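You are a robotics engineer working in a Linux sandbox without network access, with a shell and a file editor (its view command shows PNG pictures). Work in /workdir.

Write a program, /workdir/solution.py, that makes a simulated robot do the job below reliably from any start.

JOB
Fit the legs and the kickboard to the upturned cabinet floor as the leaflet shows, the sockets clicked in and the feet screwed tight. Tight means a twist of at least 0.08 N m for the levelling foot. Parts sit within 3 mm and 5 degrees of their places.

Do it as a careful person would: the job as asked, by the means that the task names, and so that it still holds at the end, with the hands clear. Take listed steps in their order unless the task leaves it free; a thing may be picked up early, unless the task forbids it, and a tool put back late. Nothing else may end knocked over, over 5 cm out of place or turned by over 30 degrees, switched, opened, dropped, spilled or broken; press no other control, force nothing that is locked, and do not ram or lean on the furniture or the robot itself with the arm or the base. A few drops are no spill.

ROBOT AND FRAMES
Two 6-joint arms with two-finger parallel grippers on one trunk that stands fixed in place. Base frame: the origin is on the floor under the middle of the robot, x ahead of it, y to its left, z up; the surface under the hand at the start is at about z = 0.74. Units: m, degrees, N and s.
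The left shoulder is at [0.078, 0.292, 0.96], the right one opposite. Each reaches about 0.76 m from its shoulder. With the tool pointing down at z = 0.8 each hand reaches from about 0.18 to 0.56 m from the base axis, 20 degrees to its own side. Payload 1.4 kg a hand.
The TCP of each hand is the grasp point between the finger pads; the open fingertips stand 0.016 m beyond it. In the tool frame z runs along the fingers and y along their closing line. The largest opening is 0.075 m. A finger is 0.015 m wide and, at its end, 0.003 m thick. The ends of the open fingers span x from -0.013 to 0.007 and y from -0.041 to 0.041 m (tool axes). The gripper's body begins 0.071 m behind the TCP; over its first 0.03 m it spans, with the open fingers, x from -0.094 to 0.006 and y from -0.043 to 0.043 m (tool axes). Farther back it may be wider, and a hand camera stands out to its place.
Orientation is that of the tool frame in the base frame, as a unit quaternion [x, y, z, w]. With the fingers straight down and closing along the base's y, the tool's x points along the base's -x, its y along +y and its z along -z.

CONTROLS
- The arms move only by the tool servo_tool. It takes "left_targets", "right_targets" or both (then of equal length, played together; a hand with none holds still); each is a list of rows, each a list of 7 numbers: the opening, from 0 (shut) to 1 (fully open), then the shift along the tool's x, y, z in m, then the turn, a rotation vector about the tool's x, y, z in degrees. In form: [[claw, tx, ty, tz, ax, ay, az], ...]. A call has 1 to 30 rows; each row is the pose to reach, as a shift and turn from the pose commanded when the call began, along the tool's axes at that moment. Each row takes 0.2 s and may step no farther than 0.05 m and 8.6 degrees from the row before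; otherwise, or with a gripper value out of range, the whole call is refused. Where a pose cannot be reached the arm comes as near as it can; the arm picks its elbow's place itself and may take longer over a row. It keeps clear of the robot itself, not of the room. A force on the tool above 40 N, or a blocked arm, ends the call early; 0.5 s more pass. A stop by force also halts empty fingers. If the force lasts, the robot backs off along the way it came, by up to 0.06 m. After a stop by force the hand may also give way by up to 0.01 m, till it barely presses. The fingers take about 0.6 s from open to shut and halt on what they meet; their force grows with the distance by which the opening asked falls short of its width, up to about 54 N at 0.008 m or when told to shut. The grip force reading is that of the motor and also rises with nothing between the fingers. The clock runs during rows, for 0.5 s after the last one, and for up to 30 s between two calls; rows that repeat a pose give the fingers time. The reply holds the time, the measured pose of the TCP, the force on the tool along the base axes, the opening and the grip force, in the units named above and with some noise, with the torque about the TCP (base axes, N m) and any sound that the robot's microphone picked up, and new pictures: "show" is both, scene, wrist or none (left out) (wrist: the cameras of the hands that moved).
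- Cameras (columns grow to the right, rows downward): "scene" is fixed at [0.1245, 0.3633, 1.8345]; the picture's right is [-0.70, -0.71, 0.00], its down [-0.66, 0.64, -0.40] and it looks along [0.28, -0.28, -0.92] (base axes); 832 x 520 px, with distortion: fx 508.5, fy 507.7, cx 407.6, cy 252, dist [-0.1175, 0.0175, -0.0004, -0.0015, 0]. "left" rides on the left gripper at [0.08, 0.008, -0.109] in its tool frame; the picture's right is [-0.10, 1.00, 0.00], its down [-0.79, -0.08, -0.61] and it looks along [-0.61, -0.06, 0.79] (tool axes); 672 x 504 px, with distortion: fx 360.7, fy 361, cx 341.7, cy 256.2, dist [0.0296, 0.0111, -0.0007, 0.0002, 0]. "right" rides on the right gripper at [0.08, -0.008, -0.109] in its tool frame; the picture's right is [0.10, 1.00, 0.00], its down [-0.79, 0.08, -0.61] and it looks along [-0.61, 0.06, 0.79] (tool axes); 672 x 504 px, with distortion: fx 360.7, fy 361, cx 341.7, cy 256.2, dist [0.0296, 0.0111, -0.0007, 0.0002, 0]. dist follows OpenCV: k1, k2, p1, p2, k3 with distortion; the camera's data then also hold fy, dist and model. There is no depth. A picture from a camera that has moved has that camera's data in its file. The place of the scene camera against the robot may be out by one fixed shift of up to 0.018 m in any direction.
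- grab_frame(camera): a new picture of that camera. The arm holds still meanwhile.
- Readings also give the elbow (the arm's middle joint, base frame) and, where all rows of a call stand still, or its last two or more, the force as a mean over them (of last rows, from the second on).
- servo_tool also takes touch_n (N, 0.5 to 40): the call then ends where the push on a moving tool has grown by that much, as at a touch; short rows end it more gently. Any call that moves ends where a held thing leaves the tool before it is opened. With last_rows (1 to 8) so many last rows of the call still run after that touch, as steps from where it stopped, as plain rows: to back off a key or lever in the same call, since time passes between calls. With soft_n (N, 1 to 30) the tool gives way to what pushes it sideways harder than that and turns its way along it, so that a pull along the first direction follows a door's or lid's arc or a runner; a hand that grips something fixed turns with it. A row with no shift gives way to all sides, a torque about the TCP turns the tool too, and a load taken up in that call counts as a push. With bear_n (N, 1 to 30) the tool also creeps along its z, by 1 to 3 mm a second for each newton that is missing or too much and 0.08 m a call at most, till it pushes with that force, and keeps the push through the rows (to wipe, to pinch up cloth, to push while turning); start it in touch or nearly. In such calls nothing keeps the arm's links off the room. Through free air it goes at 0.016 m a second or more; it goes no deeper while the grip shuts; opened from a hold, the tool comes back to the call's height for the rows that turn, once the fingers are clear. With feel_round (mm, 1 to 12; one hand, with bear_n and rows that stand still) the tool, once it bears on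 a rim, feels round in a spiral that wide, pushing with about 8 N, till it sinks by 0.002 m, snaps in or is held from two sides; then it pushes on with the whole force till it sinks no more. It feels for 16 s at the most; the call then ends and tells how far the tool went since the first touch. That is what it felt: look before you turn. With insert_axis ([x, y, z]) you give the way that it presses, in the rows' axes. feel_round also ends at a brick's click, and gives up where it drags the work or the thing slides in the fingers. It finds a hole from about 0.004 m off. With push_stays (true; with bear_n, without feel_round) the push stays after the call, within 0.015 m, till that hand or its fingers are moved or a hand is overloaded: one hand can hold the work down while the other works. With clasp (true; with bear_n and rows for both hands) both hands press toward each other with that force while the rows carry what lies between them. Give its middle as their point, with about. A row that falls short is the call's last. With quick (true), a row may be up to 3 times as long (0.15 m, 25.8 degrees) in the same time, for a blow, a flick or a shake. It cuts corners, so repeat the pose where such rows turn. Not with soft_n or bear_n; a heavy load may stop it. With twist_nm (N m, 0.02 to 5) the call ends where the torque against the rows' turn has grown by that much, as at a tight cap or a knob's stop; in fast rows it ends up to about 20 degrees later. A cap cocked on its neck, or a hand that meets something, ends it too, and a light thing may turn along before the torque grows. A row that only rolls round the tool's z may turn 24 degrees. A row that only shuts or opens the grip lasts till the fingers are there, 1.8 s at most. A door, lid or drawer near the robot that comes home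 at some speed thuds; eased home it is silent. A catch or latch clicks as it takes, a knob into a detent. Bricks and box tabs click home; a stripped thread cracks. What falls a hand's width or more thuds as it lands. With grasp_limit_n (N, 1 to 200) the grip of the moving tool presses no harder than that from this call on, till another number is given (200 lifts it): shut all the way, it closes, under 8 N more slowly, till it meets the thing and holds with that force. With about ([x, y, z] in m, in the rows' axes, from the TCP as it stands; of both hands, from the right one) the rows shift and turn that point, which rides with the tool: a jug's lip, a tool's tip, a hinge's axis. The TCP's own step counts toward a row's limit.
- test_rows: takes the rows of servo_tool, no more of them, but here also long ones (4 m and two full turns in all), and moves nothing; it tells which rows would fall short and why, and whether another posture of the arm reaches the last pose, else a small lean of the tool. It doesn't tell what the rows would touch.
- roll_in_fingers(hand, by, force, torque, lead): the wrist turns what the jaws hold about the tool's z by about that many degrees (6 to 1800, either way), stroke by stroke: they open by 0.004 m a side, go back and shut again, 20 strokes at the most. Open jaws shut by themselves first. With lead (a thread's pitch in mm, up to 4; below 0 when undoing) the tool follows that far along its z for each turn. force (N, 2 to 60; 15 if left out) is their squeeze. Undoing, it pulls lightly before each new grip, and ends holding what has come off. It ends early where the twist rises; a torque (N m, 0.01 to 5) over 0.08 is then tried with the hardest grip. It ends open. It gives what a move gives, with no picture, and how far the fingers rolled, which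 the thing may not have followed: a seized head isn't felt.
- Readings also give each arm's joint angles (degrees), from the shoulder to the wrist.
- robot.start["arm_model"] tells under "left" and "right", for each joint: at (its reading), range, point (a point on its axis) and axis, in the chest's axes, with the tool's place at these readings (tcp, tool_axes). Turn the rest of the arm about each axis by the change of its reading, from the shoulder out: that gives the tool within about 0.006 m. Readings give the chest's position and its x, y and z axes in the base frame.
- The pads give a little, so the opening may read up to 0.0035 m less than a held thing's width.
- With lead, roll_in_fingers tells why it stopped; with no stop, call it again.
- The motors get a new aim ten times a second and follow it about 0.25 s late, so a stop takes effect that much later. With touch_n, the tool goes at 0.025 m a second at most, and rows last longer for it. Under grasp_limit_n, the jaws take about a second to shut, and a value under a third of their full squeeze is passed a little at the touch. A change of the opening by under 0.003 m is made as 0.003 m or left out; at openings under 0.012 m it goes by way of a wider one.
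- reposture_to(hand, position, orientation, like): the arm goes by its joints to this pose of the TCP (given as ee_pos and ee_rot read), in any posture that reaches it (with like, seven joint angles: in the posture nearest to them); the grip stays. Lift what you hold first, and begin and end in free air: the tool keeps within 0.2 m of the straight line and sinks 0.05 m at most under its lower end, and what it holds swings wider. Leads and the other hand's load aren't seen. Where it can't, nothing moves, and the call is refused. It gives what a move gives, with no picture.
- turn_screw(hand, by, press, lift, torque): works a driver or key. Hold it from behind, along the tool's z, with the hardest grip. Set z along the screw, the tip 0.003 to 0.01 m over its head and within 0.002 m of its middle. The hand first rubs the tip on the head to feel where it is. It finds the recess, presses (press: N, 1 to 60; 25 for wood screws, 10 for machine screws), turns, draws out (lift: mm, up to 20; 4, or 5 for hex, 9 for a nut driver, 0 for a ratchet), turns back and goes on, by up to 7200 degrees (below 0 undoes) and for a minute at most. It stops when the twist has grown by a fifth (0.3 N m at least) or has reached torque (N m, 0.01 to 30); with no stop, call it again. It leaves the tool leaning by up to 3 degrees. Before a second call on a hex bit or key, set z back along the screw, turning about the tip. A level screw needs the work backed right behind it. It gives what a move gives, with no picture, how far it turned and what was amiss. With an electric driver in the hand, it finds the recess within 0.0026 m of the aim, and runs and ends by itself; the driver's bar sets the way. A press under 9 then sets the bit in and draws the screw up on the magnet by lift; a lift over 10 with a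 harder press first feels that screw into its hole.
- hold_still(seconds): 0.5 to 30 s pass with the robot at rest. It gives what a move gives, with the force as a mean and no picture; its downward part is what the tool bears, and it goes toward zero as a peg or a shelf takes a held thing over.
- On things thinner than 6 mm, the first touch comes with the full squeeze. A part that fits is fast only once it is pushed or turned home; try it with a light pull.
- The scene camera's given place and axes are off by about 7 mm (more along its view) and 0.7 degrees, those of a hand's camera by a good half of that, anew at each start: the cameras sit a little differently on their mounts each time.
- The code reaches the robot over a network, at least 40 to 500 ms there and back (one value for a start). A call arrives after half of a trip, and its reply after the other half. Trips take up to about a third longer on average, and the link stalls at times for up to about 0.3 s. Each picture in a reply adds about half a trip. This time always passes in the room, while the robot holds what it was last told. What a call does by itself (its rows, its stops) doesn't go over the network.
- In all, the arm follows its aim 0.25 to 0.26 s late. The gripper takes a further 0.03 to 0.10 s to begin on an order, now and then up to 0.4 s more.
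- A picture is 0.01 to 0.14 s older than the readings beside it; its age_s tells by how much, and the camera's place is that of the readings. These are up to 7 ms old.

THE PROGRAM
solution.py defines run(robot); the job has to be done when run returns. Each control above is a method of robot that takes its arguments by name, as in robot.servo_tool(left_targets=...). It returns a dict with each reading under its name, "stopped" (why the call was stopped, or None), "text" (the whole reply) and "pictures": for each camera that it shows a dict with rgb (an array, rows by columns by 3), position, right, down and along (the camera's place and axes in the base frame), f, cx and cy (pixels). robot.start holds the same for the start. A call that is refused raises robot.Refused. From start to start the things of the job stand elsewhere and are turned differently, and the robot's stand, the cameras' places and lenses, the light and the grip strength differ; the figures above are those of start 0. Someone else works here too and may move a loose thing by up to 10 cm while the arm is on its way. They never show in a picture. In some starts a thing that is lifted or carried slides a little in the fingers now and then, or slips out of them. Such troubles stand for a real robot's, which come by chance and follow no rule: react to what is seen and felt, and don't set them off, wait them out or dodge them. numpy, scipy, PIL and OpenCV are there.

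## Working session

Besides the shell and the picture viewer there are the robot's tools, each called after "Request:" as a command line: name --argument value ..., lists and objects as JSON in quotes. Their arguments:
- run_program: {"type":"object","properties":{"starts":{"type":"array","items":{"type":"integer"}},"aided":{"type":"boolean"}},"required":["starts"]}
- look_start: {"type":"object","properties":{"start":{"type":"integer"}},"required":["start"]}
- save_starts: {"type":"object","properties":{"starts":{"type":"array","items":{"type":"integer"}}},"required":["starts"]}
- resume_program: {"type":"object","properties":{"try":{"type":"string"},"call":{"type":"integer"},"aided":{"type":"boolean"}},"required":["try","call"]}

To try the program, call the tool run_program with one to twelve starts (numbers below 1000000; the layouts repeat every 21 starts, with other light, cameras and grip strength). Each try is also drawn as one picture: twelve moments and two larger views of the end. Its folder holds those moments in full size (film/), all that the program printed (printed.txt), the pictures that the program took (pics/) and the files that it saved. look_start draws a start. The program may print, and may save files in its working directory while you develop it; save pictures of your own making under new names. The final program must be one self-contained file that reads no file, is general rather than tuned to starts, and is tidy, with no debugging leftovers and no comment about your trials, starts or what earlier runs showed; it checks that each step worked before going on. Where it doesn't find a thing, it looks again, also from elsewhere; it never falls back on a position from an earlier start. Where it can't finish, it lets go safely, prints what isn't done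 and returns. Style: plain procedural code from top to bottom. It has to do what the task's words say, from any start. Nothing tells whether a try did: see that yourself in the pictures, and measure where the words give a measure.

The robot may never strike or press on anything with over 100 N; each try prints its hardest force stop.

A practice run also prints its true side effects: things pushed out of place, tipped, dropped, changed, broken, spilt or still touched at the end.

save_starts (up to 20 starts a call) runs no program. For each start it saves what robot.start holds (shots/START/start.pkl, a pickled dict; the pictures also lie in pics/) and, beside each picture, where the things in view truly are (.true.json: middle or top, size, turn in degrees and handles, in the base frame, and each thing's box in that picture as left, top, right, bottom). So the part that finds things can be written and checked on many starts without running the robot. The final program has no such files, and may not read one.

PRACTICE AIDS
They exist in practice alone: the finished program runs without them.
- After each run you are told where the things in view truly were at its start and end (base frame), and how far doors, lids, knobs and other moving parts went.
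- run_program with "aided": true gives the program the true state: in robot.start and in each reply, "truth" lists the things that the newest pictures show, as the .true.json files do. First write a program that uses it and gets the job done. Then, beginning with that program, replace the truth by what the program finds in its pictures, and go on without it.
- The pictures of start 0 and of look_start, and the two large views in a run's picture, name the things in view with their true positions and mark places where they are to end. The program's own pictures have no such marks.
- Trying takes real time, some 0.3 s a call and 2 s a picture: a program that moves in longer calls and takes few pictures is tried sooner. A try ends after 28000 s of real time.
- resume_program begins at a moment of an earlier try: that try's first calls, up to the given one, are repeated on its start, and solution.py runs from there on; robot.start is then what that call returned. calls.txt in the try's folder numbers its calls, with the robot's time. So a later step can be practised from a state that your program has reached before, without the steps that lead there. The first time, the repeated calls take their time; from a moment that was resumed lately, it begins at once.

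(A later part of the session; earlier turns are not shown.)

```bash
cd /workdir; cat src/p00_head.py src/p10_shapes.py src/p20_vision.py
```

```text
"""Fit sockets, legs, clips, feet and kickboard to the upturned cabinet floor.

The hand cameras measure everything against edge models of the parts. The floor's holes and
edges also calibrate the arms, whose readings are some millimetres and degrees off.
"""
from itertools import combinations, permutations, product

import cv2
import numpy as np
from scipy import ndimage
from scipy.optimize import least_squares, linear_sum_assignment
from scipy.spatial import ConvexHull
from scipy.spatial.distance import cdist
from scipy.spatial.transform import Rotation

MM = 0.001
DEG = np.pi / 180
TABLE = 0.74
HANDS = ("left", "right")
SIDE = {"left": 1.0, "right": -1.0}
UP = np.array([0.0, 0.0, 1.0])


# ---------------------------------------------------------------- frames

def rot_about(axis, angle):
    """Turns about a base axis, one for each angle."""
    turn = np.zeros(np.shape(angle) + (3, 3))
    a, b = (axis + 1) % 3, (axis + 2) % 3
    turn[..., axis, axis] = 1
    turn[..., a, a] = turn[..., b, b] = np.cos(angle)
    turn[..., b, a] = np.sin(angle)
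    turn[..., a, b] = -turn[..., b, a]
    return turn


def rot_x(angle):
    return rot_about(0, angle)


def rot_y(angle):
    return rot_about(1, angle)


def rot_z(angle):
    return rot_about(2, angle)


def frame(turn=np.eye(3), place=(0, 0, 0)):
    pose = np.zeros(np.broadcast_shapes(turn.shape[:-2], np.shape(place)[:-1]) + (4, 4))
    pose[..., :3, :3], pose[..., :3, 3], pose[..., 3, 3] = turn, place, 1
    return pose


def inverse(pose):
    back = np.swapaxes(pose[..., :3, :3], -1, -2)
    return frame(back, -(back @ pose[..., :3, 3:])[..., 0])


def apply(pose, points):
    """Points carried by one pose, or the same points by each of many poses."""
    points = np.asarray(points, float)
    place = pose[..., None, :3, 3] if points.ndim > 1 else pose[..., :3, 3]
    return points @ np.swapaxes(pose[..., :3, :3], -1, -2) + place


def shifted(pose, by):
    return frame(pose[..., :3, :3], pose[..., :3, 3] + by)


def turn_of(vector):
    return cv2.Rodrigues(np.asarray(vector, float))[0]


def vector_of(turn):
    return Rotation.from_matrix(turn).as_rotvec()


def moved(pose, step):
    """The pose shifted and turned about its own origin, along the base axes."""
    return frame(turn_of(step[3:]) @ pose[:3, :3], pose[:3, 3] + step[:3])


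def step_between(old, new):
    turn = new[..., :3, :3] @ np.swapaxes(old[..., :3, :3], -1, -2)
    return np.concatenate([new[..., :3, 3] - old[..., :3, 3], vector_of(turn)], -1)


def yaw_of(pose):
    return np.arctan2(pose[1, 0] - pose[0, 1], pose[0, 0] + pose[1, 1])


def tilt_of(pose):
    return np.arccos(np.clip(pose[2, 2], -1, 1))


def wrap(angle, period=2 * np.pi):
    return (angle + period / 2) % period - period / 2


def unit(vector):
    return vector / (np.linalg.norm(vector, axis=-1, keepdims=True) + 1e-12)


def spread(millimetres, degrees):
    """Standard deviations of a pose step."""
    return np.r_[np.ones(3) * millimetres * MM, np.ones(3) * degrees * DEG]


# ---------------------------------------------------------------- shapes (in mm, z up from the base)

TOP, BLACK, GREY, WHITE, GREEN, WOOD, VOID, HOLE, HAND, RIM = range(10)


def solid(points, material, traced=True, sparse=1.0):
    """A convex piece with its faces and edges."""
    points = np.asarray(points, float) * MM
    hull = ConvexHull(points)
    edges, between = [], []
    for face, (corners, neighbours) in enumerate(zip(hull.simplices, hull.neighbors)):
        for k, other in enumerate(neighbours):
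            if face < other and hull.equations[face, :3] @ hull.equations[other, :3] < 1 - 1e-9:
                edges.append(points[np.delete(corners, k)])
                between.append((face, other))
    middle = points.mean(0)
    return {"points": points[hull.vertices], "faces": hull.equations, "edges": np.array(edges),
            "between": np.array(between), "planes": np.unique(hull.equations.round(8), axis=0),
            "middle": middle, "radius": np.linalg.norm(points - middle, axis=1).max(),
            "material": material, "traced": traced, "sparse": sparse}


def circle(radius, sides=32, x=0.0, y=0.0):
    angles = np.arange(sides) * 2 * np.pi / sides
    return np.c_[x + radius * np.cos(angles), y + radius * np.sin(angles)]


def rounded(half, radius, steps):
    """A square with rounded corners; with two steps they are cut off."""
    angles = np.linspace(0, np.pi / 2, steps)
    corner = half - radius + radius * np.c_[np.cos(angles), np.sin(angles)]
    return np.vstack([corner * (sx, sy) for sx in (-1, 1) for sy in (-1, 1)])


def layers(*pairs):
    return np.vstack([np.c_[shape, np.full(len(shape), z)] for shape, z in pairs])


def prism(shape, low, high):
    return layers((shape, low), (shape, high))


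def box(xs, ys, zs):
    return [(x, y, z) for x in xs for y in ys for z in zs]


def socket_shape(peg=4.7, low=10.0, plate=5.7, corner=7.0, boss=23.0, bevel=1.0, tip=1.0):
    pieces = [solid(layers((rounded(29 - bevel, corner - bevel, 5), low),
                           (rounded(29, corner, 5), low + bevel),
                           (rounded(29, corner, 5), low + plate - bevel),
                           (rounded(29 - bevel, corner - bevel, 5), low + plate)), BLACK),
              solid(layers((circle(boss), low + plate - 1), (circle(boss), 38 - bevel),
                           (circle(boss - bevel), 38)), BLACK)]
    for x, y in PEGS:
        pieces.append(solid(layers((circle(peg - tip, 12, x, y), 0), (circle(peg, 12, x, y), 1.5),
                                   (circle(peg, 12, x, y), low + 1)), BLACK))
    return pieces


def leg_shape(half=13.0, cut=4.0, spigot=22.0, bore=11.3, sunk=1.3, bevel=0.4, tip=0.5, wide=16.0):
    return [solid(layers((rounded(half - tip, cut, 2), 0), (rounded(half, cut, 2), tip),
                         (rounded(half, cut, 2), spigot + 1)), BLACK),
            solid(layers((circle(wide), spigot), (circle(wide), 95 - bevel),
                         (circle(wide - bevel), 95)), BLACK),
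            solid(prism(circle(bore), 94.95 - sunk, 95 - sunk), VOID)]


def foot_shape(stem=10.5, neck=30.0, collar=16.8, knob=48.3, rim=27.1, bevel=2.0, under=1.0, tip=3.5):
    return [solid(layers((circle(stem - tip, 24), 0), (circle(stem, 24), tip),
                         (circle(stem, 24), neck + 1)), BLACK),
            solid(prism(circle(collar), neck, knob + 1), BLACK),
            solid(layers((circle(rim - under, 12), knob), (circle(rim, 12), knob + under),
                         (circle(rim, 12), 64 - bevel), (circle(rim - bevel, 12), 64)), BLACK)]


def clip_shape(inner=16.7, outer=21.0, gap=34.7, neck=3.8, head=10.7, back=35.1, end=38.1, cut=2.2,
               drop=2.6, tall=15.3):
    angles = (np.linspace(gap, 360 - gap, 19) - 90) * DEG
    ways = np.c_[np.cos(angles), np.sin(angles)]
    pieces = [solid(prism(np.vstack([ways[i:i + 2] * inner, ways[i:i + 2] * outer]), 0, tall), GREY)
              for i in range(18)]
    return pieces + [solid(box((-neck, neck), (inner + 1, back + 1), (0, tall)), GREY),
                     solid(box((-head, head), (back, end), (2.4, tall - drop))
                           + box((2.4 - head, head - 2.4), (back, end), [0])
                           + box((cut - head, head - cut), (back, end), [tall]), GREY)]


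def floor_shape():
    return [solid(box((-170, 170), (-120, 120), (-0.05, 0)), WHITE, sparse=2.0),
            solid(box((-169.9, 169.9), (-119.9, 119.9), (-16, -0.05)), RIM, traced=False),
            solid(prism(np.array([(-11.5, 72), (11.5, 72), (0, 89.5)]), 0, 0.05), HOLE)]


def board_shape(inner=5.3, outer=15.45, wall=3.6, lip=2.9, low=22.0, high=53.9, thick=8.1, proud=16.6,
                cut=2.4, rise=4.0):
    pieces = [solid(box((-170, 170), (-thick, thick), (0, 115)), GREEN, sparse=2.0)]
    for x, side in product((-115, 115), (-1, 1)):
        far, faces = x + side * outer, (-proud, lip - proud)
        pieces += [solid(box((far - side * wall, far), (lip - proud, -thick), (low, high)), BLACK),
                   solid(box((x + side * inner, far), faces, (low + rise, high))
                         + box((x + side * (inner + cut), far), faces, [low]), BLACK)]
    return pieces


def stand_shape(near=45.0, far=68.0, slot=10.0, wide=29.0, high=30.0, base=6.0):
    return [solid(box((-far, far), (-wide, wide), (0, base)), WOOD)] + [
        solid(box((a * near, a * far), (b * slot, b * wide), (base, high)), WOOD)
        for a, b in product((-1, 1), (-1, 1))]


def finger_shape(side):
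    sections = [[(x, side * y, z) for x in (6.5, far) for y in (0, thick)]
                for z, far, thick in ((16, -4, 2), (0, -18, 5), (-28, -42, 15), (-44, -56, 20),
                                      (-58, -70, 23), (-72, -94, 23))]
    return [solid(a + b, HAND, traced=False) for a, b in zip(sections, sections[1:])]


PEGS = [(x, y) for x in (-20, 20) for y in (-20, 20)]
SHAPES = {
    "socket": socket_shape(), "leg": leg_shape(), "foot": foot_shape(), "clip": clip_shape(),
    "floor": floor_shape(), "board": board_shape(), "stand": stand_shape(),
    "holes": [solid(prism(circle(4.7, 16, x, y), 0, 0.05), HOLE, sparse=0.7) for x, y in PEGS],
    "finger+": finger_shape(1), "finger-": finger_shape(-1),
    "palm": [solid(box((-94, 7), (-60, 60), (-100, -62)), HAND, traced=False)],
    "link": [solid(layers((circle(30, 6), -42), (circle(54, 8), 0), (circle(30, 6), 42)), HAND,
                   traced=False)],
}


def hand_things(tool, opening):
    return [{"kind": "finger+", "pose": tool @ frame(place=(0, opening / 2, 0))},
            {"kind": "finger-", "pose": tool @ frame(place=(0, -opening / 2, 0))},
            {"kind": "palm", "pose": tool}]


# ---------------------------------------------------------------- edge fitting

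# Nominal colours, as parts of the floor's white; a pair of them gives the channel of an edge.
COLOURS = np.array([[0.78, 0.67, 0.48], [0.18, 0.18, 0.19], [0.5, 0.52, 0.55], [1.0, 1.0, 1.0],
                    [0.52, 0.64, 0.54], [0.85, 0.62, 0.42], [0.03, 0.03, 0.03], [0.3, 0.26, 0.2],
                    [0.2, 0.2, 0.2], [0.6, 0.5, 0.35]])


def edge_channels():
    """Per pair (inside, outside) the mix of colours that rises outward, or zeros."""
    table = np.zeros((len(COLOURS), len(COLOURS), 3))
    for a, b in ((BLACK, TOP), (BLACK, WHITE), (BLACK, GREEN), (BLACK, WOOD), (BLACK, GREY),
                 (BLACK, RIM), (GREY, WHITE), (GREEN, WHITE), (VOID, BLACK), (HOLE, WHITE),
                 (HOLE, WOOD), (TOP, WHITE), (RIM, WHITE), (WOOD, WHITE), (HAND, WHITE),
                 (HAND, TOP), (HAND, GREEN), (HAND, WOOD), (HAND, RIM)):
        table[a, b] = unit(COLOURS[b] - COLOURS[a])
    for a in (GREY, GREEN):
        for b in (TOP, WOOD, RIM):
            table[a, b] = (1.6, 0.0, -1.5) if a == GREY else (2.0, -1.7, 0.0)
    table[GREY, GREEN] = (-1.0, 2.0, -1.0)
    return table - table.transpose(1, 0, 2)


CHANNELS = edge_channels()


def make_view(picture, pose, white):
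    return {"rgb": picture["rgb"].astype(np.float32) / np.float32(white), "pose": pose,
            "f": np.array([picture["f"], picture.get("fy", picture["f"])]),
            "centre": np.array([picture["cx"], picture["cy"]]),
            "dist": np.array(picture.get("dist", np.zeros(5)), float), "own": []}


def to_pixels(view, xy):
    k1, k2, p1, p2, k3 = view["dist"]
    x, y = xy[..., 0], xy[..., 1]
    r = np.minimum(x * x + y * y, 2.0)
    gain = 1 + r * (k1 + r * (k2 + r * k3))
    bent = np.stack([x * gain + 2 * p1 * x * y + p2 * (r + 2 * x * x),
                     y * gain + 2 * p2 * x * y + p1 * (r + 2 * y * y)], -1)
    return bent * view["f"] + view["centre"]


def project(view, points):
    local = apply(inverse(view["pose"]), points)
    return to_pixels(view, local[..., :2] / np.maximum(local[..., 2:], 1e-3))


def to_rays(view, pixels):
    lens = np.array([[view["f"][0], 0, view["centre"][0]], [0, view["f"][1], view["centre"][1]],
                     [0, 0, 1]])
    xy = cv2.undistortPoints(np.array(pixels, float).reshape(-1, 1, 2), lens, view["dist"])[:, 0]
    return np.c_[xy, np.ones(len(xy))] @ view["pose"][:3, :3].T


def on_level(view, pixels, height):
    rays = to_rays(view, pixels)
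    eye = view["pose"][:3, 3]
    return eye + rays * (height - eye[2]) / np.minimum(rays[:, 2:], -1e-3)


def inside_picture(view, pixels, margin):
    rows, columns = view["rgb"].shape[:2]
    return ((pixels > margin) & (pixels < np.array([columns, rows]) - 1 - margin)).all(-1)


def cast(view, things, xy):
    """Material, depth and index of the thing that each ray meets first."""
    rays = np.c_[xy, np.ones(len(xy))]
    depth = np.full(len(rays), np.inf)
    material = np.full(len(rays), TOP)
    owner = np.full(len(rays), -1)
    ways = unit(rays)
    for index, thing in enumerate(things):
        pose = inverse(view["pose"]) @ thing["pose"]
        for piece in SHAPES[thing["kind"]]:
            middle = apply(pose, piece["middle"])
            along = ways @ middle
            near = np.nonzero((middle @ middle - along ** 2 < piece["radius"] ** 2)
                              & (along > -piece["radius"]))[0]
            if not len(near):
                continue
            normals = piece["planes"][:, :3] @ pose[:3, :3].T
            slope = rays[near] @ normals.T
            slope[np.abs(slope) < 1e-12] = 1e-12
            reach = (normals @ pose[:3, 3] - piece["planes"][:, 3]) / slope
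            enter = np.where(slope < 0, reach, -np.inf).max(1)
            leave = np.where(slope > 0, reach, np.inf).min(1)
            enter -= 0.004 * (piece["material"] == VOID) * (enter < leave)
            hit = (enter < leave) & (enter > 0) & (enter < depth[near])
            depth[near[hit]], material[near[hit]] = enter[hit], piece["material"]
            owner[near[hit]] = index
    return material, depth, owner


def outline(view, things, spacing):
    """Points on the outlines of the things' pieces (camera frame), and outward normals."""
    points, normals = [np.zeros((0, 3))], [np.zeros((0, 2))]
    for thing in things:
        pose = inverse(view["pose"]) @ thing["pose"]
        eye = inverse(pose)[:3, 3]
        for piece in SHAPES[thing["kind"]]:
            if not piece["traced"]:
                continue
            facing = piece["faces"][:, :3] @ eye + piece["faces"][:, 3] > 0
            rim = facing[piece["between"][:, 0]] != facing[piece["between"][:, 1]]
            ends = apply(pose, piece["edges"][rim])
            ends = ends[ends[:, :, 2].max(1) > 0.03]
            if not len(ends):
                continue
            length = np.linalg.norm(ends[:, 1] - ends[:, 0], axis=1)
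            total = np.r_[0, np.cumsum(length)]
            middle = apply(pose, piece["middle"])
            gap = spacing * np.linalg.norm(middle) / view["f"][0] * piece["sparse"]
            marks = np.arange(gap / 2, total[-1], gap)
            which = np.searchsorted(total, marks) - 1
            way = ends[which, 1] - ends[which, 0]
            spot = ends[which, 0] + way * ((marks - total[which]) / length[which])[:, None]
            plane = np.cross(spot, way)
            plane *= -np.sign(plane @ middle)[:, None]
            ahead = spot[:, 2] > 0.03
            points.append(spot[ahead])
            normals.append(unit(plane[ahead, :2]))
    return np.vstack(points), np.vstack(normals)


def visible_edges(view, things, others, reach, spacing=3.0):
    """Outline points that show a colour step: base frame place, normal and channel of each."""
    points, normals = outline(view, things, spacing)
    xy = points[:, :2] / points[:, 2:]
    keep = (np.abs(xy) < 1.3).all(1) & inside_picture(view, to_pixels(view, xy), reach + 3)
    points, normals, xy = points[keep], normals[keep], xy[keep]
    scene = things + others + view["own"]
    offsets = np.array([-1.0, 1.5, 3.0, -3.0 - reach, 3.0 + reach]) / view["f"][0]
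    probes = (xy[None] + offsets[:, None, None] * normals[None]).reshape(-1, 2)
    material, depth, owner = (a.reshape(5, -1) for a in cast(view, scene, probes))
    channel = CHANNELS[material[0], material[1]]
    keep = (owner[0] >= 0) & (owner[0] < len(things)) & channel.any(1)
    keep &= (material[1] == material[2]) & (depth[0] > points[:, 2] - 0.02)
    keep &= (depth[1] > points[:, 2] - 0.004) | (owner[1] == owner[0])
    keep &= ~((material == HAND) & (material[0] != HAND)).any(0)
    return apply(view["pose"], points[keep]), normals[keep], channel[keep]


def find_steps(view, points, normals, channel, reach):
    """How far along its normal each edge lies in the picture (pixels), and its strength."""
    ticks = np.arange(-reach - 3, reach + 3.01, 0.5)
    across = normals[:, ::-1] * (1, -1)
    line = project(view, points)[:, None] + ticks[None, :, None] * normals[:, None]
    profile = 0
    for side in (-1.0, 0.0, 1.0):
        spots = (line + side * across[:, None]).astype(np.float32)
        profile = profile + cv2.remap(view["rgb"], spots[..., 0], spots[..., 1], cv2.INTER_LINEAR,
                                      borderMode=cv2.BORDER_REPLICATE) / 3
    slope = ndimage.gaussian_filter1d((profile * channel[:, None]).sum(2), 1.6, order=1) * 2
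    peak = (slope[:, 6:-6] >= slope[:, 5:-7]) & (slope[:, 6:-6] > slope[:, 7:-5])
    score = slope[:, 6:-6] * peak * np.exp(-0.5 * (ticks[6:-6] / reach) ** 2)
    best = score.argmax(1) + 6
    rows = np.arange(len(best))
    before, at, after = slope[rows, best - 1], slope[rows, best], slope[rows, best + 1]
    fine = np.clip((after - before) / np.maximum(2 * (2 * at - before - after), 1e-9), -1, 1)
    return ticks[best] + 0.5 * fine, np.where(score.max(1) > 0, at, 0.0)


def edge_rows(view, points, normals, origin):
    """Pixels along each normal per shift and turn of the points about the origin."""
    local = apply(inverse(view["pose"]), points)
    xy = local[:, :2] / local[:, 2:]
    pull = np.c_[normals, -(normals * xy).sum(1)] * view["f"][0] / local[:, 2:]
    pull = pull @ view["pose"][:3, :3].T
    return np.c_[pull, np.cross(points - origin, pull)]


def fit_edges(views, things, others, slack, reaches=(10, 5, 3, 2), centre=None, spacing=3.0):
    """Move the things as one until their outlines lie on the pictures' edges.

    slack gives the deviations allowed from centre (left out: the first thing's pose). The result
    holds the first thing's pose, the information on it, and the share of edges that agree.
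    """
    pose = things[0]["pose"]
    centre = pose if centre is None else centre
    prior = np.diag(1 / np.asarray(slack) ** 2)
    result = {"pose": pose, "info": np.zeros((6, 6)), "share": 0.0, "count": 0}
    for reach in reaches:
        change = pose @ inverse(things[0]["pose"])
        placed = [{"kind": t["kind"], "pose": change @ t["pose"]} for t in things]
        terms = []
        for view in views:
            points, normals, channel = visible_edges(view, placed, others, reach, spacing)
            if len(points):
                miss, strength = find_steps(view, points, normals, channel, reach)
                terms.append(np.c_[edge_rows(view, points, normals, pose[:3, 3]), miss,
                                   np.clip(strength / 0.012 - 0.3, 0, 1)])
        if sum(map(len, terms)) < 8:
            return dict(result, share=0.0, count=0)
        terms = np.vstack(terms)
        rows, miss, clear = terms[:, :6], terms[:, 6], terms[:, 7]
        back, step = step_between(pose, centre), np.zeros(6)
        for width in np.geomspace(reach, max(0.12 * reach, 0.35), 6):
            weight = clear / (1 + ((miss - rows @ step) / width) ** 2) ** 2
            info = (rows.T * weight) @ rows / max(0.7, 0.15 * reach) ** 2
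            pull = rows.T @ (weight * miss) / max(0.7, 0.15 * reach) ** 2
            step = np.linalg.solve(info + prior, pull + prior @ back)
        pose = moved(pose, step)
        agree = (np.abs(miss - rows @ step) < 0.9) & (clear > 0.3)
        result = {"pose": pose, "info": info, "share": agree.mean(), "count": int(agree.sum())}
    return result
```

```bash
cd /workdir; cat src/p30_arm.py src/p40_moving.py src/p45_clearance.py
```

```text
# ---------------------------------------------------------------- arm geometry

SHOULDER = {hand: np.array([0.06, 0.3 * SIDE[hand], 0.9599]) for hand in HANDS}
LOWEST = np.array([-100, -50, 24, -84, 6, -114]) * DEG
HIGHEST = np.array([125, 114, 168, 84, 174, 114]) * DEG
MIDWAY = np.array([20, 30, 90, 40, 90, 0]) * DEG
DOWN = np.diag([-1.0, 1.0, -1.0])
# Carries poses as an arm reads them to where they are; the robot doesn't stand quite level.
STANCE = {hand: np.eye(4) for hand in HANDS}


def chain(hand, q):
    """Tool pose, joint places and joint axes; q may hold many postures."""
    side, q = SIDE[hand], np.asarray(q)
    base = STANCE[hand][:3, :3] @ rot_z(-side * q[..., 0])
    upper = base @ rot_y(q[..., 1])
    fore = upper @ rot_y(q[..., 2] - np.pi / 2)
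    wrist = fore @ rot_y(q[..., 3])
    swung = wrist @ rot_z(side * (q[..., 4] - np.pi / 2))
    rolled = swung @ rot_x(-side * q[..., 5])
    links = [0 * base[..., 0], 0.02 * base[..., 0], 0.264 * upper[..., 2],
             fore @ (0.245, 0, 0.06), 0.074 * wrist[..., 0], 0 * base[..., 0]]
    places = apply(STANCE[hand], SHOULDER[hand]) + np.cumsum(np.stack(links, -2), -2)
    axes = np.stack([-side * base[..., 2], base[..., 1], base[..., 1], base[..., 1],
                     side * wrist[..., 2], -side * swung[..., 0]], -2)
    tool = frame(rolled @ rot_y(np.pi / 2), places[..., 5, :] + rolled @ (0.1663, 0, -0.044))
    return tool, places, axes


def tool_at(hand, q):
    return chain(hand, q)[0]


def jacobian(hand, q, point=None):
    tool, places, axes = chain(hand, q)
    return np.vstack([np.cross(axes, (tool[:3, 3] if point is None else point) - places).T, axes.T])


def joints_for(hand, tool):
    """The posture for each tool pose; the elbow comes out straight where it is too far."""
    tool = inverse(STANCE[hand]) @ tool
    side, turn = SIDE[hand], tool[..., :3, :3]
    centre = tool[..., :3, 3] - turn @ (0.044, 0, 0.1663) - SHOULDER[hand]
    bearing = np.arctan2(centre[..., 1], centre[..., 0])
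    local = rot_z(-bearing) @ turn
    dip = wrap(np.arctan2(-local[..., 2, 2], local[..., 0, 2]) - np.pi / 2) + np.pi / 2
    swing = np.arcsin(np.clip(local[..., 1, 2], -1, 1))
    rest = rot_z(-swing) @ rot_y(-dip) @ local
    roll = np.arctan2(rest[..., 2, 1], rest[..., 1, 1])
    out = np.hypot(centre[..., 0], centre[..., 1]) - 0.02 - 0.074 * np.cos(dip)
    up = centre[..., 2] + 0.074 * np.sin(dip)
    upper, fore = 0.264, np.hypot(0.245, 0.06)
    bend = np.arccos(np.clip((out ** 2 + up ** 2 - upper ** 2 - fore ** 2) / (2 * upper * fore),
                             -1, 1))
    lift = np.arctan2(out, up) - np.arctan2(fore * np.sin(bend), upper + fore * np.cos(bend))
    elbow = bend + np.arctan2(0.06, 0.245)
    return np.stack([-side * bearing, lift, elbow, dip - lift - elbow + np.pi / 2,
                     np.pi / 2 + side * swing, -side * roll], -1)


def leeway(q):
    """The angle that is left to the nearest joint limit."""
    return np.minimum(q - LOWEST, HIGHEST - q).min(-1)


def hand_turn(yaw, pitch, lean=0.0):
    """Fingers down, pitched away from the camera's side, then turned about the vertical."""
    return rot_z(yaw) @ rot_y(-np.asarray(pitch)) @ rot_x(lean) @ DOWN


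def weight_torques(hand, q):
    tool, places, axes = chain(hand, q)
    middles = (places[..., 1:4, :] + places[..., 2:5, :]) / 2
    masses = [(1.47, middles[..., 0, :], 2), (0.98, middles[..., 1, :], 3),
              (0.47, middles[..., 2, :], 4), (1.0, places[..., 5, :] + 0.07 * tool[..., :3, 2], 6)]
    return sum((np.cross(point[..., None, :] - places, -9.8 * mass * UP) * axes).sum(-1)
               * (np.arange(6) < carriers) for mass, point, carriers in masses)


# An arm's errors: joint offsets, the camera's seat, sag per N m, joint gains, and its stance.
ERRORS = np.r_[np.zeros(12), np.array([0, 0.02, 0.12, 0.4, 0.15, 0]) * DEG, np.zeros(11)]
ERROR_SPREAD = np.r_[np.full(6, 1.6 * DEG), spread(3, 0.6),
                     np.array([0.01, 0.03, 0.1, 0.3, 0.5, 0.01]) * DEG, np.full(6, 0.003),
                     0.002, 0.002, 0.004, 0.6 * DEG, 0.9 * DEG]
PLAY = np.array([0.15, 0.02, 0.0, 0.09, 0.13, 0.07]) * DEG


def joint_error(hand, q, way, errors):
    """True minus read joint angles; way tells to which side each motor pulls."""
    return (errors[:6] + errors[12:18] * weight_torques(hand, q) + errors[18:24] * (q - MIDWAY)
            - PLAY * way)


def stance_of(hand, errors):
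    return moved(frame(place=SHOULDER[hand]), np.r_[errors[24:], 0]) @ frame(place=-SHOULDER[hand])


# ---------------------------------------------------------------- moving

WORLD = {}
ARMS = {}
STIFFNESS = np.array([80.0, 80.0, 80.0, 12.0, 10.0, 10.0])
FRICTION = np.array([0.42, 1.35, 1.05, 1.05, 0.95, 0.68]) * DEG
RUN_UP = np.array([1.0, 1.8, 1.5, -3.0, 1.6, 1.3]) * DEG
WIDEST = 0.075


def picture_pose(picture):
    turn = Rotation.from_matrix(np.c_[picture["right"], picture["down"], picture["along"]])
    return frame(turn.as_matrix(), picture["position"])


def read_joints(hand, reply):
    """The joint readings, sharpened by the finer reading of the tool's pose."""
    q = np.array(reply[hand + "_joint angles"])[[0, 1, 3, 4, 5, 6]] * DEG
    read = STANCE[hand] @ frame(Rotation.from_quat(reply[hand + "_ee_rot"]).as_matrix(),
                                reply[hand + "_ee_pos"])
    scale = spread(0.1, 0.08)
    rows = np.vstack([jacobian(hand, q) / scale[:, None], np.eye(6) / (0.04 * DEG)])
    misses = np.r_[step_between(tool_at(hand, q), read) / scale, np.zeros(6)]
    return q + np.linalg.lstsq(rows, misses, rcond=None)[0]


def begin(robot):
    WORLD.update(robot=robot, reply=robot.start, things=[], sightings=[], sounds="", floor=None,
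                 views=[], scene=np.eye(4), random=np.random.default_rng(0),
                 white={camera: np.full(3, 180.0) for camera in HANDS + ("scene",)})
    for hand in HANDS:
        STANCE[hand] = np.eye(4)
        q = read_joints(hand, robot.start)
        ARMS[hand] = {
            "q": q, "aim": q, "way": np.zeros(6), "claw": 1.0, "held": None, "opening": WIDEST,
            "errors": ERRORS.copy(), "drag": np.c_[np.zeros(6), FRICTION],
            "doubt": np.tile(np.diag([0.7, 0.2]) ** 2, (6, 1, 1)),
            "picture": robot.start["pictures"][hand],
            "seat": inverse(tool_at(hand, q)) @ picture_pose(robot.start["pictures"][hand])}


def note(reply):
    """Take over the readings of a reply."""
    WORLD["reply"] = reply
    WORLD["sounds"] += str(reply.get("heard") or "")
    for hand, arm in ARMS.items():
        arm["q"] = read_joints(hand, reply)
        arm["opening"] = reply[hand + "_opening"]
        lag = arm["aim"] - arm["q"] - arm["drag"][:, 0]
        arm["way"] = np.tanh(3 * lag / FRICTION)
    return reply


def posture(hand):
    """The true joint angles."""
    arm = ARMS[hand]
    return arm["q"] + joint_error(hand, arm["q"], arm["way"], arm["errors"])


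def tool_now(hand):
    return tool_at(hand, posture(hand))


def as_read(hand, q, way=0.0):
    errors = ARMS[hand]["errors"]
    return q - joint_error(hand, q - errors[:6], way, errors)


def rows_through(hand, aims, pace):
    """The aims with as many more between them as the pace needs."""
    rows, last = [], ARMS[hand]["aim"]
    for aim in aims:
        ends = tool_at(hand, np.linspace(last, aim, 5))
        steps = np.array([step_between(a, b) for a, b in zip(ends, ends[1:])])
        size = 4 * max(np.linalg.norm(steps[:, :3], axis=1).max() / 0.042,
                       np.linalg.norm(steps[:, 3:], axis=1).max() / (7.5 * DEG))
        rows += list(np.linspace(last, aim, max(1, int(np.ceil(size / pace))) + 1)[1:])
        last = aim
    return rows


def send(hand, aims, claw=None, **options):
    """Play joint aims, one a row. After a stop the robot aims at where the arm stands."""
    arm = ARMS[hand]
    arm["claw"] = arm["claw"] if claw is None else float(np.clip(claw, 0, 1))
    aims = np.clip(aims, LOWEST - [3, 3, 6, 3, 3, 3] * np.array(DEG), HIGHEST + 3 * DEG)
    turned = np.abs(aims - arm["aim"]).sum(1).max()
    parts = np.array_split(aims, int(np.ceil(len(aims) / (30 if turned < 100 * DEG else 13))))
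    for part in parts:
        steps = inverse(tool_at(hand, arm["aim"])) @ tool_at(hand, part)
        rows = np.c_[np.full(len(part), arm["claw"]), steps[:, :3, 3],
                     vector_of(steps[:, :3, :3]) / DEG]
        extra = {k: v for k, v in options.items() if k != "show" or part is parts[-1]}
        reply = WORLD["robot"].servo_tool(**{hand + "_targets": rows.tolist()}, **extra)
        arm["aim"] = part[-1]
        if reply["stopped"]:
            arm["aim"] = read_joints(hand, reply)
            loosen(hand, 1.0)
            return note(reply)
        note(reply)
        if any(key.startswith(hand + " hand out of reach") for key in reply):
            return dict(take_aim(hand), stopped="out of reach", pictures={})
    return reply


def loosen(hand, degrees):
    """Allow for a change of what lies between the aims and the joints."""
    ARMS[hand]["doubt"][:, 0, 0] += degrees ** 2


def learn_drag(hand, before, way):
    """Update each joint's sag and friction from how far it trails its aim."""
    arm = ARMS[hand]
    went = (arm["q"] - before) / DEG
    for j in range(6):
        doubt = arm["doubt"][j] + np.diag([1.0, 0.3]) * min(0.004 + 0.004 * abs(went[j]), 0.08)
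        side = np.sign(went[j]) if abs(went[j]) > 0.08 else way[j]
        row = np.array([1.0, side])
        miss = arm["aim"][j] - arm["q"][j] - row @ arm["drag"][j]
        if side != 0 and (abs(went[j]) > 0.08 or miss * side > 0):
            gain = doubt @ row / (row @ doubt @ row + 0.2 ** 2)
            arm["drag"][j] += gain * miss
            doubt = doubt - np.outer(gain, row @ doubt)
        arm["drag"][j, 1] = np.clip(arm["drag"][j, 1], 0.5 * FRICTION[j], 1.6 * FRICTION[j])
        arm["doubt"][j] = doubt


def follow(hand, postures, pace=1.0, claw=None, load=0.0, free=True, rest=1, **options):
    """Move through true postures, leading each joint by its friction.

    load holds joint torques to add, for each posture or for all. Only free moves teach the drag.
    """
    arm = ARMS[hand]
    before, last, way, aims = arm["q"], posture(hand), np.zeros(6), []
    postures = np.atleast_2d(postures)
    for q, torque in zip(postures, np.broadcast_to(load, postures.shape)):
        moves = np.abs(q - last) > 0.1 * DEG
        way = np.where(moves, np.sign(q - last), way)
        side = np.where(way != 0, way, arm["way"])
        lead = arm["drag"][:, 0] + arm["drag"][:, 1] * (side + way) / 2 + torque / STIFFNESS
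        if not aims and np.abs(q - last).max() > 2 * DEG and free:
            aims.append(before + lead)
        aims.append(as_read(hand, q, side) + lead)
        last = np.where(moves, q, last)
    rows = rows_through(hand, aims[:1], 1.0) if len(aims) > len(postures) else []
    start, arm["aim"] = arm["aim"], rows[-1] if rows else arm["aim"]
    rows += rows_through(hand, aims[bool(rows):], pace)
    arm["aim"] = start
    reply = send(hand, np.array(rows + rows[-1:] * rest), claw, **options)
    if free and not reply["stopped"] and arm["q"][2] > 34 * DEG:
        learn_drag(hand, before, way)
    return reply


def straight(hand, start, goal, step=0.015):
    """Postures along the straight way between two tool poses, without the first."""
    change = step_between(start, goal)
    count = int(max(np.linalg.norm(change[:3]) / step, np.linalg.norm(change[3:]) / (6 * DEG))) + 1
    return joints_for(hand, np.array([moved(start, change * (i + 1) / count)
                                      for i in range(count)]))


def glide(hand, goal, pace=0.5, **options):
    return follow(hand, straight(hand, tool_now(hand), goal), pace, **options)


def run_in(hand, q, joints=1.0, **options):
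    """Come down to a posture with a run-up for the joints; from rest they would jump."""
    start = q - joints * RUN_UP
    unhindered(hand, follow(hand, [start], 0.3))
    return unhindered(hand, follow(hand, np.linspace(start, q, 6)[1:], rest=2, **options))


def trim(hand, point, miss, **options):
    """Make up for a level miss of a point by the wrist alone, which stops more exactly."""
    q = posture(hand)
    q[3:5] -= np.linalg.solve(jacobian(hand, q, point)[:2, 3:5], miss[:2])
    return run_in(hand, q, np.array([0, 0, 0, 0.6, 1, 0]), **options)


def set_claw(hand, opening, rows=4, **options):
    return send(hand, np.array([ARMS[hand]["aim"]] * rows), opening / WIDEST, **options)


def take_aim(hand, q=None):
    """Give the arm a known aim again, after a call that has shifted it by itself."""
    arm = ARMS[hand]
    aim = arm["q"] + arm["drag"][:, 0] if q is None else q
    tool = inverse(STANCE[hand]) @ tool_at(hand, aim)
    reply = WORLD["robot"].reposture_to(hand=hand, position=tool[:3, 3].tolist(),
                                        orientation=Rotation.from_matrix(tool[:3, :3]).as_quat()
                                        .tolist())
    arm["aim"] = aim
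    return note(reply)


# ---------------------------------------------------------------- keeping clear

# What each thing takes up, in mm: middle, half sizes, and whether it is round about z.
BULK = {
    "socket": [((0, 0, 8), (29, 29, 8), False), ((0, 0, 27), (23, 23, 11), True)],
    "leg": [((0, 0, 47.5), (16, 16, 47.5), True)],
    "foot": [((0, 0, 15), (10, 10, 15), True), ((0, 0, 39), (17, 17, 9), True),
             ((0, 0, 56), (27, 27, 8), True)],
    "clip": [((0, 0, 8), (21, 21, 8), True), ((0, 29, 8), (10, 10, 8), False)],
    "floor": [((0, 0, -8), (170, 120, 8), False)],
    "board": [((0, 0, 57.5), (170, 8, 57.5), False), ((-115, -12, 38), (15, 5, 16), False),
              ((115, -12, 38), (15, 5, 16), False)],
    "stand": [((0, 0, 15), (69, 30, 15), False)],
    "block": [((0, 0, 21), (78, 78, 21), False)],
    "leaflet": [((0, -15, 150), (215, 15, 155), False)],
    "trunk": [((40, 0, 800), (146, 456, 58), False), ((-20, 0, 1300), (75, 75, 500), True)],
    "shoulders": [((60, y, 900), (72, 72, 120), True) for y in (-300, 300)],
}
TRUNK = {"kind": "trunk", "pose": np.eye(4)}


def finger_balls():
    balls = []
    for z, far, radius in ((14, -10, 2), (7, -13, 2), (0, -18, 2.5), (-8, -25, 3.5), (-17, -33, 5),
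                           (-28, -42, 7), (-42, -55, 10), (-58, -85, 11)):
        for x in np.linspace(7 - radius, far + radius, int(-far / (6 + radius)) + 2):
            balls.append((x, radius, z, radius))
    return np.array(balls) * MM


FINGER_BALLS = finger_balls()
BODY_BALLS = MM * np.array(
    [(x, y, -82, 14) for x in (-80, -56, -32, -8) for y in (-32, -11, 11, 32)]
    + [(-44, 0, -120, 34), (-44, 0, -160, 38), (15, 0, -125, 8), (35, 0, -122, 8),
       (55, 0, -119, 8), (85, -6, -114, 18), (85, 6, -114, 18)])


def skin(kind):
    """Points on a thing's surface."""
    points = []
    for middle, half, round_ in BULK[kind]:
        if round_:
            points.append(middle + prism(circle(half[0], 12), -half[2], half[2]))
            points.append(middle + layers((circle(half[0], 12), 0)))
        else:
            points.append(np.add(middle, box(*(np.linspace(-h, h, int(h / 12) + 2) for h in half))))
    return np.vstack(points) * MM


SKINS = {kind: skin(kind) for kind in ("socket", "leg", "foot", "clip", "board")}


def distance_to(thing, points):
    local = apply(inverse(thing["pose"]), points)
    nearest = np.inf
    for middle, half, round_ in BULK[thing["kind"]]:
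        out = np.abs(local - np.array(middle) * MM)
        if round_:
            out[..., 0], out[..., 1] = np.hypot(out[..., 0], out[..., 1]), -1.0
        out -= np.array(half) * MM
        gap = np.linalg.norm(np.maximum(out, 0), axis=-1) + np.minimum(out.max(-1), 0)
        nearest = np.minimum(nearest, gap)
    return nearest


def hand_balls(opening):
    finger = FINGER_BALLS + (0, opening / 2, 0, 0)
    return np.vstack([finger, finger * (1, -1, 1, 1), BODY_BALLS])


def arm_balls(hand, q):
    """Middles and radii of balls that cover the arm's links."""
    places = chain(hand, q)[1]
    spots = [(1, 0.5, 0.045), (1, 1.0, 0.06), (2, 0.25, 0.05), (2, 0.5, 0.04), (2, 0.75, 0.04),
             (2, 1.0, 0.045), (3, 0.6, 0.05)]
    middles = [places[..., j, :] * (1 - part) + places[..., j + 1, :] * part for j, part, _ in spots]
    return np.stack(middles, -2), np.array([radius for _, _, radius in spots])


def gaps(middles, radii, things, table=True):
    """The least distance of each row of balls from the things."""
    gap = (middles[..., 2] - radii).min(-1) - TABLE if table else np.ones(middles.shape[:-2])
    low, high = middles.min(-2), middles.max(-2)
    for thing in things:
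        size = max(np.linalg.norm(m) + np.linalg.norm(h) for m, h, _ in BULK[thing["kind"]]) * MM
        place = thing["pose"][:3, 3]
        near = np.linalg.norm(np.clip(place, low, high) - place, axis=-1) < size + 0.06
        if near.any():
            gap[near] = np.minimum(gap[near], (distance_to(thing, middles[near]) - radii).min(-1))
    return gap


def obstacles(*but):
    held = [arm["held"]["thing"] for arm in ARMS.values() if arm["held"]]
    return [t for t in WORLD["things"] if not any(t is other for other in list(but) + held)]


def other_hand(hand):
    return HANDS[hand == "left"]


def clearance(hand, postures, opening, things, load=np.zeros((0, 4))):
    """For each posture, how clear the arm is of the things, and of the robot by its readings."""
    balls = np.vstack([hand_balls(opening), load])
    own, sizes = arm_balls(hand, postures)
    middles = np.concatenate([apply(tool_at(hand, postures), balls[:, :3]), own], -2)
    gap = gaps(middles, np.r_[balls[:, 3], sizes], things + [TRUNK])
    postures = as_read(hand, postures)
    own, sizes = arm_balls(hand, postures)
    middles = apply(tool_at(hand, postures), balls[:, :3])
    body = [{"kind": kind, "pose": STANCE[hand]} for kind in ("trunk", "shoulders")]
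    upper = np.linalg.norm(middles - own[:, :1], axis=-1) - balls[:, 3] - 0.055
    return np.min([gap, gaps(middles, balls[:, 3], body, False) - 0.004, upper.min(-1),
                   gaps(own, sizes, body[:1], False)], 0)


def load_balls(hand):
    """Points that cover what the hand holds, as balls."""
    held = ARMS[hand]["held"]
    points = apply(held["grip"], SKINS[held["thing"]["kind"]]) if held else np.zeros((0, 3))
    return np.c_[points, np.zeros(len(points))]


def rough_balls(hand, q):
    """A few balls that cover the whole arm."""
    balls = MM * np.array([(-10, 0, -10, 50), (-44, 0, -75, 75), (-44, 0, -150, 45),
                           (30, 0, -120, 20), (80, 0, -114, 25)])
    return np.vstack([np.column_stack(arm_balls(hand, q)),
                      np.c_[apply(tool_at(hand, q), balls[:, :3]), balls[:, 3]]])


def room(hand, postures):
    """For each posture, how clear the arm and its load are of the things and the robot."""
    postures, opening = np.atleast_2d(postures), ARMS[hand]["opening"]
    gap = clearance(hand, postures, opening, obstacles(), load_balls(hand))
    balls = np.vstack([hand_balls(opening), load_balls(hand)])
    own, sizes = arm_balls(hand, postures)
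    middles = np.concatenate([apply(tool_at(hand, postures), balls[:, :3]), own], -2)
    for *middle, radius in rough_balls(other_hand(hand), posture(other_hand(hand))):
        apart = np.linalg.norm(middles - middle, axis=-1) - np.r_[balls[:, 3], sizes] - radius
        gap = np.minimum(gap, apart.min(-1) - 0.01)
    return gap


def way_room(hand, postures, margin):
    """The least room along joint moves; near its ends the way needs no more than they have."""
    path = np.vstack([np.linspace(a, b, int(np.abs(a - b).max() / (2.5 * DEG)) + 2)
                      for a, b in zip(postures, postures[1:])])
    gap = room(hand, path)
    places = tool_at(hand, path)[:, :3, 3]
    need = np.full(len(path), margin)
    for end in (0, -1):
        apart = np.linalg.norm(places - places[end], axis=1) + 0.1 * np.abs(path - path[end]).max(1)
        need = np.minimum(need, gap[end] - 0.004 + 0.25 * apart)
    return (gap - need).min()


def lifted(hand, q, height):
    """The posture that has the hand and its load above that height, tipped as little as it can."""
    tool, _, axes = chain(hand, q)
    balls = np.vstack([hand_balls(ARMS[hand]["opening"]), load_balls(hand)])
    outward = np.cross(axes[1], UP)
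    for tip, back in sorted(product(range(0, 50, 4), range(0, 30, 2)), key=lambda c: c[0] + 3 * c[1]):
        pose = moved(tool, np.r_[-0.01 * back * outward, -tip * DEG * axes[1]])
        rise = height - (apply(pose, balls[:, :3])[:, 2] - balls[:, 3]).min()
        if rise <= 0 and not tip and not back:
            return q
        higher = joints_for(hand, shifted(pose, max(rise, 0) * UP))
        if leeway(higher) > min(leeway(q), 0):
            return higher
    return q


def ways_to(hand, goal):
    """Ways worth trying: over all that may stand on the table, unless the goal is near."""
    start = posture(hand)
    if np.abs(goal - start).max() < 12 * DEG:
        yield [start, goal]
    for height in (0.865, 0.9, 0.93, 0.97, 1.02):
        first, last = lifted(hand, start, height), lifted(hand, goal, height)
        yield [start, first, last, goal]
        yield [start, first, lifted(hand, (first + last) / 2, height), last, goal]
    for _ in range(60):
        height = WORLD["random"].uniform(0.87, 1.02)
        ends = [lifted(hand, q, height) for q in (start, goal)]
        between = np.clip(np.array(ends) + WORLD["random"].normal(0, 18 * DEG, (2, 6)), LOWEST, HIGHEST)
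        yield [start, ends[0], *between, ends[1], goal]


def plan_way(hand, goal, margin=0.03):
    """Postures that lead to the goal, raised as far as the things on the way need it."""
    best, most = None, -0.5 * margin
    for way in ways_to(hand, goal):
        spare = way_room(hand, way, margin)
        if spare > most:
            best, most = [b for a, b in zip(way, way[1:]) if np.abs(a - b).max() > 0] or [goal], spare
        if spare >= 0:
            break
    return best


def unhindered(hand, reply):
    if reply["stopped"]:
        raise RuntimeError("the %s arm was stopped: %s" % (hand, reply["stopped"]))
    return reply


def travel(hand, goal, pace=1.0, **options):
    """Go to a posture by a clear way."""
    way = plan_way(hand, goal)
    if way is None:
        raise RuntimeError("the %s arm has no clear way" % hand)
    reply = follow(hand, way, pace, **options)
    return unhindered(hand, reply)


def park(hand):
    goal = np.array([-35, -25, 75, 60, 90, 0]) * DEG
    if np.abs(posture(hand) - goal).max() > 6 * DEG:
        travel(hand, goal)
```

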